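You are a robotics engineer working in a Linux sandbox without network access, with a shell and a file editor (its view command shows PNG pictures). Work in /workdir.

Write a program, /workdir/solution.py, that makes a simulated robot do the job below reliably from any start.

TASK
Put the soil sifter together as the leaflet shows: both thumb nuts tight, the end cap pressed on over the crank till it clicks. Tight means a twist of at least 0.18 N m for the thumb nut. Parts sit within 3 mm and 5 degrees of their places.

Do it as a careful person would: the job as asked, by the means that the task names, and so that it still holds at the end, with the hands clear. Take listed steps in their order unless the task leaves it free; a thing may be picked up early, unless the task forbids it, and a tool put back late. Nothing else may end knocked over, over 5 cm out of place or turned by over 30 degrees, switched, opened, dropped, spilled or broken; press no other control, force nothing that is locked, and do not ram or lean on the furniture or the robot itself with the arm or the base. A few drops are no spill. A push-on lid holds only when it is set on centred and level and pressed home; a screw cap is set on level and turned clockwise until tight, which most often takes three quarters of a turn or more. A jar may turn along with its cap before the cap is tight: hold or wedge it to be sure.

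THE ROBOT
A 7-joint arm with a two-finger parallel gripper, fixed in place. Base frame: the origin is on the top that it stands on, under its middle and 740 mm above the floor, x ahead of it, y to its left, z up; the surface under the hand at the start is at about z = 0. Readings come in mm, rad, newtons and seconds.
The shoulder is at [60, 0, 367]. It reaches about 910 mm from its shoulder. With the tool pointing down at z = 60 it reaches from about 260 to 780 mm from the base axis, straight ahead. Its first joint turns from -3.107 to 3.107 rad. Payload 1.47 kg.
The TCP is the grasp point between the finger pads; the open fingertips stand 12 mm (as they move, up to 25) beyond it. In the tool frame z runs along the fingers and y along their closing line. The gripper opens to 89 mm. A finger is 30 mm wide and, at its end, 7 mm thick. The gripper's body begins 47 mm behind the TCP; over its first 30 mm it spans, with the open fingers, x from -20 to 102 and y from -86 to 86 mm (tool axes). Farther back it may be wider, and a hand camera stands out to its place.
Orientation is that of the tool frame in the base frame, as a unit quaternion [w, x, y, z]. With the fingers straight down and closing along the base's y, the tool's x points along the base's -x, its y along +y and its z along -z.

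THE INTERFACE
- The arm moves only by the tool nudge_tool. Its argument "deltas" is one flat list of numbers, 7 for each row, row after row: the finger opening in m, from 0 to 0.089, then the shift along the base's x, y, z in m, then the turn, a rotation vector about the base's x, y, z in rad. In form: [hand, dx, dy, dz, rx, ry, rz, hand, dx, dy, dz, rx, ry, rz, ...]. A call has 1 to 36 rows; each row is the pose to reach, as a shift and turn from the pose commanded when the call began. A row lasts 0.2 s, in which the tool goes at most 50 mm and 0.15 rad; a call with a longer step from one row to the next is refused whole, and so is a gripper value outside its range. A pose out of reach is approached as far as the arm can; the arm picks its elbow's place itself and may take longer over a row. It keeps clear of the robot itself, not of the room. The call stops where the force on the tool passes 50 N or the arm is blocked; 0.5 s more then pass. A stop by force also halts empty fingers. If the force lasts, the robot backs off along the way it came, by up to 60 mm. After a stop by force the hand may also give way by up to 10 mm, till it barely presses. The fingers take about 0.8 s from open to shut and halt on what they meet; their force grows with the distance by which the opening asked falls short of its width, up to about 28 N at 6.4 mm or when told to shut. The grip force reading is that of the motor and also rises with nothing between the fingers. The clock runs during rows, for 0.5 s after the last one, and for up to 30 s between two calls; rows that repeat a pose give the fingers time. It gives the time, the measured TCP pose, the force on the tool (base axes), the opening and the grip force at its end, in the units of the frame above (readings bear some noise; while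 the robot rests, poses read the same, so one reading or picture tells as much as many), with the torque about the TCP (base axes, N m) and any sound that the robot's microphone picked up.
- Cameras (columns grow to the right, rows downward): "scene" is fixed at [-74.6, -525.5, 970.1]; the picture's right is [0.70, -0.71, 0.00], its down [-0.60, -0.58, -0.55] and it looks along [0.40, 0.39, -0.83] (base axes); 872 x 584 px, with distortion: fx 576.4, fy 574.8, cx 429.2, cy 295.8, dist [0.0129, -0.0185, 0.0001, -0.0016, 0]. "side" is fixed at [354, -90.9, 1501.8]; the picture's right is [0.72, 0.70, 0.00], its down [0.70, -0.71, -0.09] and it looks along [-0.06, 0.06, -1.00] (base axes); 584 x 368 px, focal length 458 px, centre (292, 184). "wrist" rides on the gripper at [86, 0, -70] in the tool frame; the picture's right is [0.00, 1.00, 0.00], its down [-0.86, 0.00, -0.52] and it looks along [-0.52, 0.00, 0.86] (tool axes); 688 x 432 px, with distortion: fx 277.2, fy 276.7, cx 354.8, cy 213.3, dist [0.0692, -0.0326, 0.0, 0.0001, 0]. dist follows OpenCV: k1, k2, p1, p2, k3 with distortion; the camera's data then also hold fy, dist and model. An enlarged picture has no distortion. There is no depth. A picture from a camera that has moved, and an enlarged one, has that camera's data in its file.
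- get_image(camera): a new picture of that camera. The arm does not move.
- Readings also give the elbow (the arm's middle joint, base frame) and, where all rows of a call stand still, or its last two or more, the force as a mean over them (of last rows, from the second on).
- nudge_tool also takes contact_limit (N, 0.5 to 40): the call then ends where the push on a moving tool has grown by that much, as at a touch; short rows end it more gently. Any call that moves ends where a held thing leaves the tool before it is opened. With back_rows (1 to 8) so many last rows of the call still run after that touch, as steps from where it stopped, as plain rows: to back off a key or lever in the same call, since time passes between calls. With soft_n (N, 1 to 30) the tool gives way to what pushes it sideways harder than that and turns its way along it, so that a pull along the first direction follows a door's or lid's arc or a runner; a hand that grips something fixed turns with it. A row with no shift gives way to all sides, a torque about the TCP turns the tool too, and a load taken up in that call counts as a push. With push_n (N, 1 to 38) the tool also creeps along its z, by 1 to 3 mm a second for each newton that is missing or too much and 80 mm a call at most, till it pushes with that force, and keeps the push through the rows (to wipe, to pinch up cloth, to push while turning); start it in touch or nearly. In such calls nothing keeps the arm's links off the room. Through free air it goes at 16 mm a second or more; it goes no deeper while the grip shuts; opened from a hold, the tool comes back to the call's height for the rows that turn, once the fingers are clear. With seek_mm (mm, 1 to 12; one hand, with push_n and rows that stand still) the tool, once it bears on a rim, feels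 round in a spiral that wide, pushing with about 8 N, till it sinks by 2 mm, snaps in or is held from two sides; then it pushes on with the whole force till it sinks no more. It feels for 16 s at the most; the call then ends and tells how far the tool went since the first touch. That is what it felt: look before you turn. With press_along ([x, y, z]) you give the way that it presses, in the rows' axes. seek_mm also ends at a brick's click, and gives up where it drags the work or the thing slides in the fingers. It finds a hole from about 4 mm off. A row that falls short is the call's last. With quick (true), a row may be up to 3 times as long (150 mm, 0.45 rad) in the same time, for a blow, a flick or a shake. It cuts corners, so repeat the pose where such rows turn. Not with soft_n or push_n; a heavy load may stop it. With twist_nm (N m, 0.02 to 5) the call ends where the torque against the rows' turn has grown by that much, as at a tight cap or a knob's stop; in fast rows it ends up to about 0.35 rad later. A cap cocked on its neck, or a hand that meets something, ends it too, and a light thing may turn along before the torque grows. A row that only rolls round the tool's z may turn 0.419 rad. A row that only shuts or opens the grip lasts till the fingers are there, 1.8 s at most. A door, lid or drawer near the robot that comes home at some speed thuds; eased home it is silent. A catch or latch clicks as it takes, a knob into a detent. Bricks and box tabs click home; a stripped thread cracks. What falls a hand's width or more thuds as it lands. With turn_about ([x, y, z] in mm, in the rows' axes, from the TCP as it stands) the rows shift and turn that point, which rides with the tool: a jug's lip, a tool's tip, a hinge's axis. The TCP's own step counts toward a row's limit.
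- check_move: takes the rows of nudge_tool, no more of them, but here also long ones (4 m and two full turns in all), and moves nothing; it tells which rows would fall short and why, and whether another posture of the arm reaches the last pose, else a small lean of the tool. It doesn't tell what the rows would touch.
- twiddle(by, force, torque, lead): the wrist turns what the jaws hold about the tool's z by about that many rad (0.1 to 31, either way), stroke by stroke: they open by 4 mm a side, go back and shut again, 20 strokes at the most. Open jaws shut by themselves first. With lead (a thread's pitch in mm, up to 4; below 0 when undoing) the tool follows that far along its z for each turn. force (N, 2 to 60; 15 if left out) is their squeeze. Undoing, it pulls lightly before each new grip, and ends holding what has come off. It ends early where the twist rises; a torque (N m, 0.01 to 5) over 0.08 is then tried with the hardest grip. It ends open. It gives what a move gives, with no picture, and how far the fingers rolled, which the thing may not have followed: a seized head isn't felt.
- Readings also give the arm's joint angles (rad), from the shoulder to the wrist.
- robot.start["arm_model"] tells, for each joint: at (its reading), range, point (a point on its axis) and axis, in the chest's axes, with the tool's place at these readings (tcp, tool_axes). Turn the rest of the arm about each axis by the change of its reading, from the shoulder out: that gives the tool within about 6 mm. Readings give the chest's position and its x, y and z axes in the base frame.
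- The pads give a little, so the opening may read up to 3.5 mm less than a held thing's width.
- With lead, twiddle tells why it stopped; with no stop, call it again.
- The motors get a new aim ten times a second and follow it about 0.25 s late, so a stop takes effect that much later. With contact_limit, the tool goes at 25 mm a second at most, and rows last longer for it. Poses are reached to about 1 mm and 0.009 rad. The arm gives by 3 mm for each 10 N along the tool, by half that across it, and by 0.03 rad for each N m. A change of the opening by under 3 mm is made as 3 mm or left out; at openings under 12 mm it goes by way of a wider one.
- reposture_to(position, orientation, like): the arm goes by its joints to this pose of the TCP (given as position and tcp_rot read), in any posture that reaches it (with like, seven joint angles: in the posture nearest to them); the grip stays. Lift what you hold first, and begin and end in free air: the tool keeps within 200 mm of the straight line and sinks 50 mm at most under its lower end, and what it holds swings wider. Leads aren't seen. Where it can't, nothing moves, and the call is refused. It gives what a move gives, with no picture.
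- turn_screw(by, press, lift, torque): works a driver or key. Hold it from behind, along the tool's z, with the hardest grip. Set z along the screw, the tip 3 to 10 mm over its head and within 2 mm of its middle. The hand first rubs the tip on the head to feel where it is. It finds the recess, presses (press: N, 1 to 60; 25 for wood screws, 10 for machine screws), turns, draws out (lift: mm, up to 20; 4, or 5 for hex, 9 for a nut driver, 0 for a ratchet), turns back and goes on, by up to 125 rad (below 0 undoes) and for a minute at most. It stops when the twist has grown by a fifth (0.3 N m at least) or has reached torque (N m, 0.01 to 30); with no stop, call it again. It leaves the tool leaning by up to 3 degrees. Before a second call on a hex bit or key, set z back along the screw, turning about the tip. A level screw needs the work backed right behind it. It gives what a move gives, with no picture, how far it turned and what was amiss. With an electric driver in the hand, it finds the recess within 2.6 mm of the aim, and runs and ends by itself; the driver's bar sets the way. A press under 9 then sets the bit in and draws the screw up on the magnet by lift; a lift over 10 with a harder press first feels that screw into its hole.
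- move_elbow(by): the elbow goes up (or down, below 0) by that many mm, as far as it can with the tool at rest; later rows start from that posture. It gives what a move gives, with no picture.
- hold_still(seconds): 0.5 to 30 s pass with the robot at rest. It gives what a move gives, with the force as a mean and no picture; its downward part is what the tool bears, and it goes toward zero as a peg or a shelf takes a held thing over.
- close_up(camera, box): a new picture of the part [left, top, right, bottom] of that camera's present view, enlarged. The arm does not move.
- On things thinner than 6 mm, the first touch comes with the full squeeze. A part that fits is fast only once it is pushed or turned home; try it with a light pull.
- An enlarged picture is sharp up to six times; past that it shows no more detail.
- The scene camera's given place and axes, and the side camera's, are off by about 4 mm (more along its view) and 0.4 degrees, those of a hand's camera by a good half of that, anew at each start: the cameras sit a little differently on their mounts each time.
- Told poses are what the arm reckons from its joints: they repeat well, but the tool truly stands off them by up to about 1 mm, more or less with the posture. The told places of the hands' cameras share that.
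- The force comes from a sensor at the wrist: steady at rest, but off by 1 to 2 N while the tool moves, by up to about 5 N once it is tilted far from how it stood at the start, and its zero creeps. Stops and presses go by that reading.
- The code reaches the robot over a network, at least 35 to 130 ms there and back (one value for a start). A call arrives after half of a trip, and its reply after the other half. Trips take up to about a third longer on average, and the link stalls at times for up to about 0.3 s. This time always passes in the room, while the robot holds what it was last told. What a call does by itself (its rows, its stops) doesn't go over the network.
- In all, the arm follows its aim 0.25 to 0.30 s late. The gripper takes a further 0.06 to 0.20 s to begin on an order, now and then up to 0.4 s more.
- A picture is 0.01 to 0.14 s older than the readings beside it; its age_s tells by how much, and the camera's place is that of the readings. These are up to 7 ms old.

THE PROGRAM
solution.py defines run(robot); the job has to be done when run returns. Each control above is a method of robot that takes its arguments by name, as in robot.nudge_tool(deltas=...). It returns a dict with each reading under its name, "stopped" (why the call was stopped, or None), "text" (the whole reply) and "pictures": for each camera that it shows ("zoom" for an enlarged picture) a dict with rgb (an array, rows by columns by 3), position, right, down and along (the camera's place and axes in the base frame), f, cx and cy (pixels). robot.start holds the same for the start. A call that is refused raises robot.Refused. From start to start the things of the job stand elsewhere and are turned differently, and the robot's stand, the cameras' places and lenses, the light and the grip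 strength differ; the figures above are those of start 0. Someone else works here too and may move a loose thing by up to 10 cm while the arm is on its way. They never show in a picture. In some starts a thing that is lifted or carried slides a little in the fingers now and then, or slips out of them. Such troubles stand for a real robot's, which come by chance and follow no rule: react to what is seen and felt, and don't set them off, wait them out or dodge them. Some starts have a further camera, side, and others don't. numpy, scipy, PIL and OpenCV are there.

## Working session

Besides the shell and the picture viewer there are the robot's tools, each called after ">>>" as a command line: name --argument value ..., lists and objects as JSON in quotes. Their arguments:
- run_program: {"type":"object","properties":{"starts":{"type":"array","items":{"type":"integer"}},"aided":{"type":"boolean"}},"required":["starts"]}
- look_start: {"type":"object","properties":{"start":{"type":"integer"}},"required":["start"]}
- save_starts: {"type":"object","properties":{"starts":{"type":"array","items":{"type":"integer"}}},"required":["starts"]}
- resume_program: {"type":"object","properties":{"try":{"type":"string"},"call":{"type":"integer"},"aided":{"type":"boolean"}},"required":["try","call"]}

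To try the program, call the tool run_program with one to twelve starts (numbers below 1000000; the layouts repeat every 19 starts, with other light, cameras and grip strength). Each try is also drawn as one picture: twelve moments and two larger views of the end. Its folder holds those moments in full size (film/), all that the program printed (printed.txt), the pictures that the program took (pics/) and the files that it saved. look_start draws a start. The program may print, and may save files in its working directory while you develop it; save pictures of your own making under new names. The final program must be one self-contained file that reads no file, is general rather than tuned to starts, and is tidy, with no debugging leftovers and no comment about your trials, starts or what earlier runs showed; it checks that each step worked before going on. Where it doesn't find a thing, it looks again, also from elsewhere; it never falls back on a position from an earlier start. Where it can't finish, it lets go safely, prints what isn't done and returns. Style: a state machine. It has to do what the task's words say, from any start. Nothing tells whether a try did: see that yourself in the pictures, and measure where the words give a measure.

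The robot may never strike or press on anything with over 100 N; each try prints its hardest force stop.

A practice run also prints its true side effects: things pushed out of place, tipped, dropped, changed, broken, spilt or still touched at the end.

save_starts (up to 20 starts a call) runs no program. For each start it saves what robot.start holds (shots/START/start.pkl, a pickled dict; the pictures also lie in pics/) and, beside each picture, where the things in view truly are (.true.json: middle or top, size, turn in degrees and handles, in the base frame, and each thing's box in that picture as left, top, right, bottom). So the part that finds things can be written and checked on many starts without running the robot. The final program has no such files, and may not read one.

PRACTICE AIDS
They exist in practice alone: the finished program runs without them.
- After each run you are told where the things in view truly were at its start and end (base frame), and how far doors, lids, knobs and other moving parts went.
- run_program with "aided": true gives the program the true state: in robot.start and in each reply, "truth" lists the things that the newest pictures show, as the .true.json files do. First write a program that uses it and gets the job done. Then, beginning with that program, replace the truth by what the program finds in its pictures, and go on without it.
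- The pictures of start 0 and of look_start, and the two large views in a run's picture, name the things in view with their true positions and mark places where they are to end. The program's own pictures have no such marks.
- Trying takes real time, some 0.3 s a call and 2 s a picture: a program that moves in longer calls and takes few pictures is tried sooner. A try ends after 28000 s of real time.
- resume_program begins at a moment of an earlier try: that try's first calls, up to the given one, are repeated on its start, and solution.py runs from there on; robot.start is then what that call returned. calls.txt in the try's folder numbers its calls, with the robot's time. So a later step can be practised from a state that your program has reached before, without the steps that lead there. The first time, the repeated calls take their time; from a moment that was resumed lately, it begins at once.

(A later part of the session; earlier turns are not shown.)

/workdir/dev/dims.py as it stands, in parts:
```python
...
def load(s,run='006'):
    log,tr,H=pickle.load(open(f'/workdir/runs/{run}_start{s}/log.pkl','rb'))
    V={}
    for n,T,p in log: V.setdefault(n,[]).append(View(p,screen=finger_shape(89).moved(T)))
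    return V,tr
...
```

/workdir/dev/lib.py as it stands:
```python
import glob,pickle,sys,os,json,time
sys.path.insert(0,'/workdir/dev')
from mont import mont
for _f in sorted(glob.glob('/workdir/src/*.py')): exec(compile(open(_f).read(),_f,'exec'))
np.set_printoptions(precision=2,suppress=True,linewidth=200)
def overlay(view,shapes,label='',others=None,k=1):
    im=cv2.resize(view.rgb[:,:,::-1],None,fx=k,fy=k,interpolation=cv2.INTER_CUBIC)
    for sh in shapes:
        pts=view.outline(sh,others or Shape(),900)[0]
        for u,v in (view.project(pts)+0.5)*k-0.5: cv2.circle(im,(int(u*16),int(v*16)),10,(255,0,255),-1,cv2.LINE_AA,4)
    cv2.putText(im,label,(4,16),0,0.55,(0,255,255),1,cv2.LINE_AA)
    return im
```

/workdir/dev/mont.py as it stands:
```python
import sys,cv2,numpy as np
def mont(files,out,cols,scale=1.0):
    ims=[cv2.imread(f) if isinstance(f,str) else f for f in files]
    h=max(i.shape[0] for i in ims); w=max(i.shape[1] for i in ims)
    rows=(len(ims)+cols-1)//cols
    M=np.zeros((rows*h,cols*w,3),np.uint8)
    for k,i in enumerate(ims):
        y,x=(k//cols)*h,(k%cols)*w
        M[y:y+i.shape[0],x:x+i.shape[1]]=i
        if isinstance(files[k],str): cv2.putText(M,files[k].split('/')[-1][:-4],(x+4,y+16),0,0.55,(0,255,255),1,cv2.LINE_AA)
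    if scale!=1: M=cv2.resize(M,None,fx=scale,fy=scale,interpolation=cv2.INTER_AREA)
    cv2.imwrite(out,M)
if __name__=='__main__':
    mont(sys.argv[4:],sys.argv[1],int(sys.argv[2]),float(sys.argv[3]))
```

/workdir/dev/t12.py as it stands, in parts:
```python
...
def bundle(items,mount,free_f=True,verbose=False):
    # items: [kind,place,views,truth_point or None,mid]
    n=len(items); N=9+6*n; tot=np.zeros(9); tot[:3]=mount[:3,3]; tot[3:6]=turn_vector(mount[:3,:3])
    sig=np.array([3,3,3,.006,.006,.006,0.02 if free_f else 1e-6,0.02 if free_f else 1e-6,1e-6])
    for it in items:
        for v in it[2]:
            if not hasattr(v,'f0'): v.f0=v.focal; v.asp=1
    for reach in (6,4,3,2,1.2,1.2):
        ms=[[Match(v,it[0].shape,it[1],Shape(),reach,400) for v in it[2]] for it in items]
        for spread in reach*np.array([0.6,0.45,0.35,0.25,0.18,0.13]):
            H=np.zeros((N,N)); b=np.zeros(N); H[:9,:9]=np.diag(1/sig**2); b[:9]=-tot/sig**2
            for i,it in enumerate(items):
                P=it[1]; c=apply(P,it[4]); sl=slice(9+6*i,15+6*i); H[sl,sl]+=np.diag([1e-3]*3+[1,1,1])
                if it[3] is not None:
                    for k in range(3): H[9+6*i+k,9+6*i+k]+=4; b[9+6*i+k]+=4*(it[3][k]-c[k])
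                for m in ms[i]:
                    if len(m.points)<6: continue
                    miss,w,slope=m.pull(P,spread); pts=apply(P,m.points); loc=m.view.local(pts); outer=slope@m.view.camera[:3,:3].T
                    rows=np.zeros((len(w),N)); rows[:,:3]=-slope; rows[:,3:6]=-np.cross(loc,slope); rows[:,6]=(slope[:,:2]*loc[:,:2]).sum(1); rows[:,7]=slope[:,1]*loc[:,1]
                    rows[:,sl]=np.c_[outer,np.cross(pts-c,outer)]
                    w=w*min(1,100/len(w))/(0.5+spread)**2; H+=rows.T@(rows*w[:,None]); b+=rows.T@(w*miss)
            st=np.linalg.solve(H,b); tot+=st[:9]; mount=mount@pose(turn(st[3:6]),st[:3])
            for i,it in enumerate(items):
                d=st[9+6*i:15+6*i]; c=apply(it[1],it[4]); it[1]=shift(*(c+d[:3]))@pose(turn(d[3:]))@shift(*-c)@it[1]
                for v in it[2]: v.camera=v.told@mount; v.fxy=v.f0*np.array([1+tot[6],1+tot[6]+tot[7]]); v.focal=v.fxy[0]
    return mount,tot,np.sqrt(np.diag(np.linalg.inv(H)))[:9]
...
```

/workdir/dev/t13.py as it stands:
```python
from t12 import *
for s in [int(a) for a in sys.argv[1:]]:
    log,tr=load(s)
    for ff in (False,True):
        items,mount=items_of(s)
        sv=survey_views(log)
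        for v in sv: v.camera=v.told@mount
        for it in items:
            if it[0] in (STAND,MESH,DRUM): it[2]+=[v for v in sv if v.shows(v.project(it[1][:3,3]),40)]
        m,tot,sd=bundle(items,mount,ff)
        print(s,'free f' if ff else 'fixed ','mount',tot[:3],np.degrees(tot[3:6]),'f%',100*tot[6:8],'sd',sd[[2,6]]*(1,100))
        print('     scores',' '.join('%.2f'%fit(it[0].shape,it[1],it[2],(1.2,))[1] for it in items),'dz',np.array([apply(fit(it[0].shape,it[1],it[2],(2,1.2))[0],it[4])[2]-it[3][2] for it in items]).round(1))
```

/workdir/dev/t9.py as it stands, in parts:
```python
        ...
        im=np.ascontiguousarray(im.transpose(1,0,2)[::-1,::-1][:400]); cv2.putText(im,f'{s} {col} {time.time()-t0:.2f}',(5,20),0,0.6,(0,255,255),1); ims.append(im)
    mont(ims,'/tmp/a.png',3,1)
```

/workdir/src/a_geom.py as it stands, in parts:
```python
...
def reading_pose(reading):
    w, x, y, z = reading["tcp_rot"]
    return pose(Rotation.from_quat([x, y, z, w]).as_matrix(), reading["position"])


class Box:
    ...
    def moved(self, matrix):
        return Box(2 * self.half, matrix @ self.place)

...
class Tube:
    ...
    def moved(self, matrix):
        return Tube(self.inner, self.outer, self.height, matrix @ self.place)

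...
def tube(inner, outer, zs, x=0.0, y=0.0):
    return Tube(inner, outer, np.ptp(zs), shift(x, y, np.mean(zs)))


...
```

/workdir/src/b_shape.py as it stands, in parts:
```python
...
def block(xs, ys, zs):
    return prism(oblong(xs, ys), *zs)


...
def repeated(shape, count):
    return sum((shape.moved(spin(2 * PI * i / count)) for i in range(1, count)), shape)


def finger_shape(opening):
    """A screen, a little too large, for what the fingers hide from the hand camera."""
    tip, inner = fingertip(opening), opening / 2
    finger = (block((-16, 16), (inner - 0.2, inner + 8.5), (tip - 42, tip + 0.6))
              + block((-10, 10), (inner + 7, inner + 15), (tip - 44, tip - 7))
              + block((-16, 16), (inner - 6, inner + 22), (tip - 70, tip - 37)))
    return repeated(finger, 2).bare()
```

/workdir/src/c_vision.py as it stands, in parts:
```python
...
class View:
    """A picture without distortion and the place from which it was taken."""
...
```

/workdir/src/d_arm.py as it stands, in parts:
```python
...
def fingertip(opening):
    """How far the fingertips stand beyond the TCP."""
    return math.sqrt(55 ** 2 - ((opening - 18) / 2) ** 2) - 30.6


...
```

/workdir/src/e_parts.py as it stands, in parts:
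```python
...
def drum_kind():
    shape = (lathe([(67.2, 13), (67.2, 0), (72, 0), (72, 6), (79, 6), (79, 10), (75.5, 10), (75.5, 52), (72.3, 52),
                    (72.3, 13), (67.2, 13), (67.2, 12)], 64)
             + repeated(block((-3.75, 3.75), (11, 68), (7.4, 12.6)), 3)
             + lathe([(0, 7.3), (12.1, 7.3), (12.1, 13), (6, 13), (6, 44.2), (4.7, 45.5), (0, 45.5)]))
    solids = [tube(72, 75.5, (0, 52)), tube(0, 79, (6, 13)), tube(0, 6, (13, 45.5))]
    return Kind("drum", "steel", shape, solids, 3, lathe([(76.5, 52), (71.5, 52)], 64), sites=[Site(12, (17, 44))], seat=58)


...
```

```bash
cd /workdir/dev && python3 - <<'E'
from lib import *
for r in ('008_start9','010_start9','011_start9'):
    log=pickle.load(open(f'/workdir/runs/{r}/log.pkl','rb'))
    print(r,[l[0] for l in log])
tr=log[-1][4]
for t in (tr.values() if isinstance(tr,dict) else tr): print(t)
E
```

```text
008_start9 ['sifter drum far', 'sifter drum above', 'sifter drum held', 'sifter drum hover', 'near', 'sifter drum placed', 'blue mesh far', 'blue mesh above', 'blue mesh held', 'blue mesh hover', 'near', 'blue mesh placed', 'red paddle far', 'red paddle above', 'red paddle held', 'red paddle hover', 'near', 'red paddle placed', 'green bridge far', 'green bridge above', 'green bridge held', 'green bridge hover', 'near', 'green bridge placed', 'thumb nut far', 'thumb nut above', 'thumb nut held', 'thumb nut far', 'thumb nut above', 'thumb nut held', 'thumb nut hover', 'near', 'nut']
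010_start9 ['nut', 'thumb nut placed', 'thumb nut far', 'thumb nut above', 'thumb nut held', 'thumb nut hover', 'near', 'nut', 'nut', 'thumb nut placed', 'crank far', 'crank above', 'crank held', 'crank hover', 'near', 'crank placed', 'yellow end cap far', 'yellow end cap above', 'yellow end cap held', 'yellow end cap hover', 'near', 'cap', 'cap', 'cap', 'cap', 'cap', 'cap', 'cap', 'cap', 'cap', 'cap', 'cap', 'cap', 'yellow end cap placed']
011_start9 ['nut', 'nut', 'nut', 'thumb nut placed', 'nut', 'nut', 'nut', 'nut', 'nut', 'thumb nut placed', 'crank far', 'crank above', 'crank held', 'crank hover', 'near', 'crank placed', 'yellow end cap far', 'yellow end cap above', 'yellow end cap held', 'yellow end cap hover', 'near', 'cap', 'cap', 'cap', 'cap', 'cap', 'cap', 'cap', 'cap', 'yellow end cap placed']
{'name': 'sifter stand', 'centre': [341.0, 81.0, 68.0], 'size': [220.0, 160.0, 136.0], 'yaw': 158.0, 'tilt': 0, 'foot_top_z': [0.0, 136.0]}
{'name': 'sifter drum', 'centre': [341.0, 81.0, 84.0], 'size': [158.0, 158.0, 52.0], 'yaw': -82.0, 'tilt': 0, 'foot_top_z': [58.0, 110.0], 'handles': [[341.0, 81.0, 92.0]]}
{'name': 'blue mesh', 'centre': [342.0, 81.0, 81.0], 'size': [142.0, 142.0, 20.0], 'yaw': 158.0, 'tilt': 0, 'foot_top_z': [71.0, 91.0], 'handles': [[342.0, 81.0, 84.0]]}
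{'name': 'red paddle', 'centre': [341.0, 80.0, 122.0], 'size': [124.0, 56.0, 86.0], 'yaw': 157.0, 'tilt': 3, 'foot_top_z': [77.0, 166.0]}
{'name': 'green bridge', 'centre': [341.0, 81.0, 123.0], 'size': [220.0, 28.0, 10.0], 'yaw': -22.0, 'tilt': 0, 'foot_top_z': [118.0, 128.0]}
{'name': 'crank', 'centre': [329.0, 52.0, 159.0], 'size': [78.0, 22.0, 48.0], 'yaw': -113.0, 'tilt': 5, 'foot_top_z': [131.0, 187.0]}
{'name': 'thumb nut', 'centre': [254.0, 116.0, 136.0], 'size': [29.0, 29.0, 16.0], 'yaw': -160.0, 'tilt': 0, 'foot_top_z': [128.0, 144.0]}
{'name': 'thumb nut', 'centre': [428.0, 45.0, 136.0], 'size': [29.0, 29.0, 16.0], 'yaw': 73.0, 'tilt': 0, 'foot_top_z': [128.0, 144.0]}
{'name': 'yellow end cap', 'centre': [340.0, 79.0, 164.0], 'size': [20.0, 20.0, 16.0], 'yaw': -82.0, 'tilt': 3, 'foot_top_z': [155.0, 172.0]}
{'name': 'sifter leaflet', 'centre': [590.0, 80.0, 133.0], 'size': [420.0, 193.0, 265.0], 'yaw': -90.0, 'tilt': 0, 'foot_top_z': [0.0, 265.0]}
{'name': 'right sifter parts board', 'centre': [296.0, -207.0, 19.0], 'size': [300.0, 320.0, 38.0], 'yaw': -89.0, 'tilt': 0, 'foot_top_z': [0.0, 38.0]}
{'name': 'left sifter parts board', 'centre': [310.0, 404.0, 5.0], 'size': [300.0, 320.0, 9.0], 'yaw': -90.0, 'tilt': 0, 'foot_top_z': [0.0, 9.0]}
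```

```bash
cd /workdir/dev && sed -e 's/rows\[:,7\]=slope\[:,1\]\*loc\[:,1\]/rows[:,7]=m.across[:,0]*m.grain; rows[:,8]=m.across[:,1]*m.grain/' -e 's/sig=np.array(\[3,3,3,.006,.006,.006,0.02 if free_f else 1e-6,0.02 if free_f else 1e-6,1e-6\])/sig=np.array([3,3,3,.006,.006,.006,0.02 if free_f else 1e-6,2,2])/' -e 's/v.f0=v.focal; v.asp=1/v.f0=v.focal; v.c0=v.centre/' -e 's/v.fxy=v.f0\*np.array(\[1+tot\[6\],1+tot\[6\]+tot\[7\]\])/v.centre=v.c0+tot[7:9]; v.fxy=v.f0*np.array([1+tot[6],1+tot[6]])/' t12.py > t12b.py && sed -e 's/from t12 /from t12b /' -e "s/100\*tot\[6:8\]/100*tot[6],'px',tot[7:9]/" t13.py > t13b.py && python3 - <<'E'
s=open('/workdir/src/e_parts.py').read()
s=s.replace('(72, 0), (72, 6), (79, 6), (79, 10), (75.5, 10), (75.5, 52), (72.3, 52),\n                    (72.3, 13)','(72, 0), (72, 10), (79, 10), (79, 13), (75.1, 13), (75.1, 52), (72.5, 52),\n                    (72.5, 13)').replace('(6, 44.2), (4.7, 45.5), (0, 45.5)','(6, 45.5), (4.5, 47), (0, 47)').replace('tube(0, 79, (6, 13)), tube(0, 6, (13, 45.5))','tube(0, 79, (7, 13)), tube(0, 6, (13, 47))').replace('(7.4, 12.6)','(7, 12.4)')
open('/workdir/src/e_parts.py','w').write(s)
E
export OMP_NUM_THREADS=1; (python3 t13b.py 29 31 32  > /tmp/o1.txt 2>&1 &  python3 t13b.py 35 37 46 > /tmp/o2.txt 2>&1; wait); cat /tmp/o1.txt /tmp/o2.txt
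```

```text
29 fixed  mount [-0.63  0.69 -0.09] [-0.06  0.37 -0.13] f% -1.87414553104696e-07 px [0.34 0.23] sd [0.17 0.  ]
     scores 0.75 0.74 0.75 0.68 0.69 0.83 0.87 0.80 dz [-1.5 -0.7 -0.8  0.1  0.7 -0.4 -0.7 -0.8]
29 free f mount [-0.3   0.67  1.08] [-0.05  0.29 -0.13] f% -0.3402700393915142 px [0.17 0.22] sd [0.33 0.09]
     scores 0.75 0.74 0.75 0.68 0.67 0.83 0.87 0.84 dz [-1.5 -0.6 -0.7 -0.   0.6 -0.4 -0.5 -0.5]
31 fixed  mount [-0.63  3.38 -6.35] [ 0.03  0.16 -0.12] f% -4.847468938736689e-08 px [0.18 0.25] sd [0.21 0.  ]
     scores 0.73 0.75 0.77 0.71 0.69 0.77 0.88 dz [-0.6 -0.2 -0.   0.5  0.4  0.4 -0.4]
31 free f mount [-0.57  3.31 -5.59] [ 0.01  0.14 -0.12] f% -0.18434781087736934 px [0.11 0.27] sd [0.37 0.08]
     scores 0.73 0.75 0.78 0.71 0.69 0.76 0.88 dz [-0.6 -0.2  0.1  0.5  0.4  0.4 -0.4]
32 fixed  mount [ 1.14 -0.03  2.62] [-0.16 -0.71 -0.21] f% 1.4567156733656425e-07 px [-0.94  0.03] sd [0.24 0.  ]
     scores 0.72 0.81 0.70 0.65 0.87 0.90 dz [ 0.8  1.   0.3 -0.2 -0.4 -0.6]
32 free f mount [ 0.91 -0.03  1.97] [-0.17 -0.63 -0.2 ] f% 0.20585386502645406 px [-0.7   0.09] sd [0.45 0.11]
     scores 0.72 0.80 0.70 0.67 0.87 0.89 dz [ 0.7  1.   0.4 -0.1 -0.4 -0.6]
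35 fixed  mount [ 1.2   2.33 -2.21] [ 0.2  -0.18 -0.01] f% -1.8019601372016504e-07 px [-0.1   0.91] sd [0.15 0.  ]
     scores 0.72 0.73 0.70 0.63 0.59 0.41 0.82 0.88 dz [-1.9 -0.8 -1.   1.   0.5  0.1 -0.3 -0.5]
35 free f mount [ 1.36  2.47 -0.66] [ 0.23 -0.22 -0.01] f% -0.44186702687368407 px [-0.14  0.77] sd [0.33 0.09]
     scores 0.71 0.74 0.73 0.63 0.59 0.40 0.80 0.88 dz [-1.7 -0.5 -0.5  0.9  0.5 -1.1 -0.5 -0.6]
37 fixed  mount [-0.78  0.58 -3.41] [ 0.1   0.23 -0.16] f% 8.014223411920674e-08 px [0.71 0.6 ] sd [0.15 0.  ]
     scores 0.76 0.76 0.73 0.74 0.68 0.78 0.87 0.95 dz [-1.5 -0.4 -1.5 -0.2 -0.4 -0.4  0.7  0.3]
37 free f mount [-0.82  0.59 -3.53] [ 0.1   0.24 -0.16] f% 0.05067884912381203 px [0.72 0.62] sd [0.33 0.08]
     scores 0.76 0.76 0.74 0.74 0.68 0.78 0.87 0.95 dz [-1.6 -0.4 -1.6 -0.2 -0.4 -0.3  0.7  0.3]
46 fixed  mount [-1.68 -0.66 -4.85] [-0.38  0.24  0.21] f% -4.290941286873115e-08 px [0.49 0.86] sd [0.16 0.  ]
     scores 0.75 0.80 0.80 0.71 0.69 0.74 0.80 0.96 dz [-1.1 -0.6  0.  -1.5  0.   0.  -0.1 -0.5]
46 free f mount [-1.67 -0.65 -4.62] [-0.37  0.24  0.22] f% -0.05528255680469354 px [0.49 0.85] sd [0.33 0.09]
     scores 0.75 0.80 0.80 0.70 0.69 0.74 0.81 0.96 dz [-1.1 -0.6  0.1 -1.5  0.1  0.  -0.1 -0.5]
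```

```bash
cd /workdir && cat > solution.py <<'E'
import pickle
def run(robot):
    out=[]
    for box in ([0,0,688,432],[172,60,516,276],[229,72,458,216],[286,100,401,172],[100.3,20.7,444.3,236.7]):
        r=robot.close_up(camera='wrist',box=box); out.append((box,None,r['pictures']['zoom']))
    for o in (89,60,40,29,22,12,8):
        r=robot.nudge_tool(deltas=[o/1000,0,0,0,0,0,0]*3)
        z=robot.close_up(camera='wrist',box=[86,108,602,432]); out.append((o,{k:v for k,v in r.items() if k!='pictures'},z['pictures']['zoom']))
    print(r['text']); print(r.keys())
    pickle.dump(out,open('log.pkl','wb'))
E
```

```text
(no output)
```

>>> run_program --starts '[2]'

```text
start 2: the program ran to its end; ended at 12 s after 19 calls; force stops 0; side effects: none; picture: runs/015_start2/film.png
truly, at the start (base frame, mm): sifter stand middle [289.0, 89.0, 68.0], turned 81.0 degrees; sifter drum middle [218.0, 341.0, 35.0], turned -91.0 degrees; blue mesh middle [399.0, 413.0, 19.0], turned -97.0 degrees; red paddle middle [289.0, -136.0, 52.0], turned -180.0 degrees; green bridge middle [190.0, -238.0, 26.0], turned -92.0 degrees; crank middle [370.0, -382.0, 30.0], turned 138.0 degrees; thumb nut middle [332.0, -253.0, 17.0], turned -33.0 degrees; thumb nut middle [383.0, -203.0, 17.0], turned 10.0 degrees; yellow end cap middle [447.0, -239.0, 17.0], turned 102.0 degrees; sifter leaflet middle [590.0, 80.0, 133.0], turned -90.0 degrees; left sifter parts board middle [291.0, 401.0, 5.0], turned -91.0 degrees
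truly, at the end (base frame, mm): sifter stand middle [289.0, 89.0, 68.0], turned 81.0 degrees; sifter drum middle [218.0, 341.0, 35.0], turned -91.0 degrees; blue mesh middle [399.0, 413.0, 19.0], turned -97.0 degrees; red paddle middle [289.0, -136.0, 52.0], turned -180.0 degrees; green bridge middle [190.0, -238.0, 26.0], turned -92.0 degrees; crank middle [370.0, -382.0, 30.0], turned 138.0 degrees; thumb nut middle [332.0, -253.0, 17.0], turned -33.0 degrees; thumb nut middle [383.0, -203.0, 17.0], turned 10.0 degrees; yellow end cap middle [447.0, -239.0, 17.0], turned 102.0 degrees; sifter leaflet middle [590.0, 80.0, 133.0], turned -90.0 degrees; left sifter parts board middle [291.0, 401.0, 5.0], turned -91.0 degrees
t: 12.2
position: [451.8, 101.9, 298.4]
tcp_rot: [0.0, 0.0, 1.0, 0.0]
ft_force: [0.0, -0.1, -0.1]
mean force: [0.01, 0.03, -0.02]
wrist_torque: [0.02, 0.0, 0.0]
opening: 8.1
grasp_force: 0.0
joint angles: [1.592, -0.572, -1.19, 2.29, -0.581, 1.157, -2.419]
elbow: [112.0, -141.0, 623.9]
joints allow a turn about the tool's z of: [5.934, -1.047]
chest position: [0.3, -0.1, 367.2]
chest axes: [[1.0, 0.0, 0.0], [0.0, 1.0, 0.0], [0.0, 0.0, 1.0]]
dict_keys(['stopped', 'text', 't', 'position', 'tcp_rot', 'ft_force', 'mean force', 'wrist_torque', 'opening', 'grasp_force', 'joint angles', 'elbow', "joints allow a turn about the tool's z of", 'chest position', 'chest axes', 'pictures'])
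```

```bash
cd /workdir/dev && python3 - <<'E'
from lib import *
out=pickle.load(open('/workdir/runs/015_start2/log.pkl','rb'))
ref=out[3][2]
for box,_,p in out[:5]:
    print(box,p['rgb'].shape,p['f'],p['cx'],p['cy'])
for box,_,p in [out[i] for i in (0,1,2,4)]:
    # warp ref (6x) down into p's frame under the -0.5 convention and measure the residual shift
    k=p['f']/ref['f']; g=cv2.GaussianBlur(cv2.cvtColor(ref['rgb'],cv2.COLOR_RGB2GRAY).astype(np.float32),(0,0),0.9/k)
    M=np.float32([[k,0,p['cx']-0.5-k*(ref['cx']-0.5)],[0,k,p['cy']-0.5-k*(ref['cy']-0.5)]])
    a=cv2.warpAffine(g,M,p['rgb'].shape[1::-1]); m=cv2.erode(cv2.warpAffine(np.ones_like(g,np.uint8),M,p['rgb'].shape[1::-1]),np.ones((9,9)))
    b=cv2.GaussianBlur(cv2.cvtColor(p['rgb'],cv2.COLOR_RGB2GRAY).astype(np.float32),(0,0),0.6)
    W=np.eye(2,3,dtype=np.float32); cc,W=cv2.findTransformECC(b,a,W,cv2.MOTION_TRANSLATION,(3,100,1e-6),m,1)
    print(box,'k',round(k,3),'shift',W[:,2],'cc',round(cc,3),'expected if no -0.5:',round(-0.5*(1-k),2))
ims=[]
for o,r,p in out[5:]:
    T=reading_pose(r); v=View(p); f=finger_shape(r['opening']); tip,inner=fingertip(r['opening']),r['opening']/2
    sh=repeated(block((-15,15),(inner,inner+7),(tip-37,tip)),2).moved(T)
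    im=overlay(v,[sh],str(r['opening'])); ims.append((255*(im/255.)**0.6).astype(np.uint8))
mont(ims[:6],'/tmp/a.png',3,0.9)
E
```

```text
[0, 0, 688, 432] (433, 688, 3) 273.3 358.5 213.3
[172, 60, 516, 276] (433, 688, 3) 562.6 364.8 306.1
[229, 72, 458, 216] (433, 688, 3) 841.8 377.3 424.0
[286, 100, 401, 172] (433, 688, 3) 1666.1 411.1 677.8
[100.3, 20.7, 444.3, 236.7] (433, 688, 3) 569.1 505.4 385.3
[0, 0, 688, 432] k 0.164 shift [0.09 0.12] cc 0.978 expected if no -0.5: -0.42
[172, 60, 516, 276] k 0.338 shift [ 0.26 -0.  ] cc 0.989 expected if no -0.5: -0.33
[229, 72, 458, 216] k 0.505 shift [-0.02 -0.03] cc 0.991 expected if no -0.5: -0.25
[100.3, 20.7, 444.3, 236.7] k 0.342 shift [-0.04  0.03] cc 0.991 expected if no -0.5: -0.33
```

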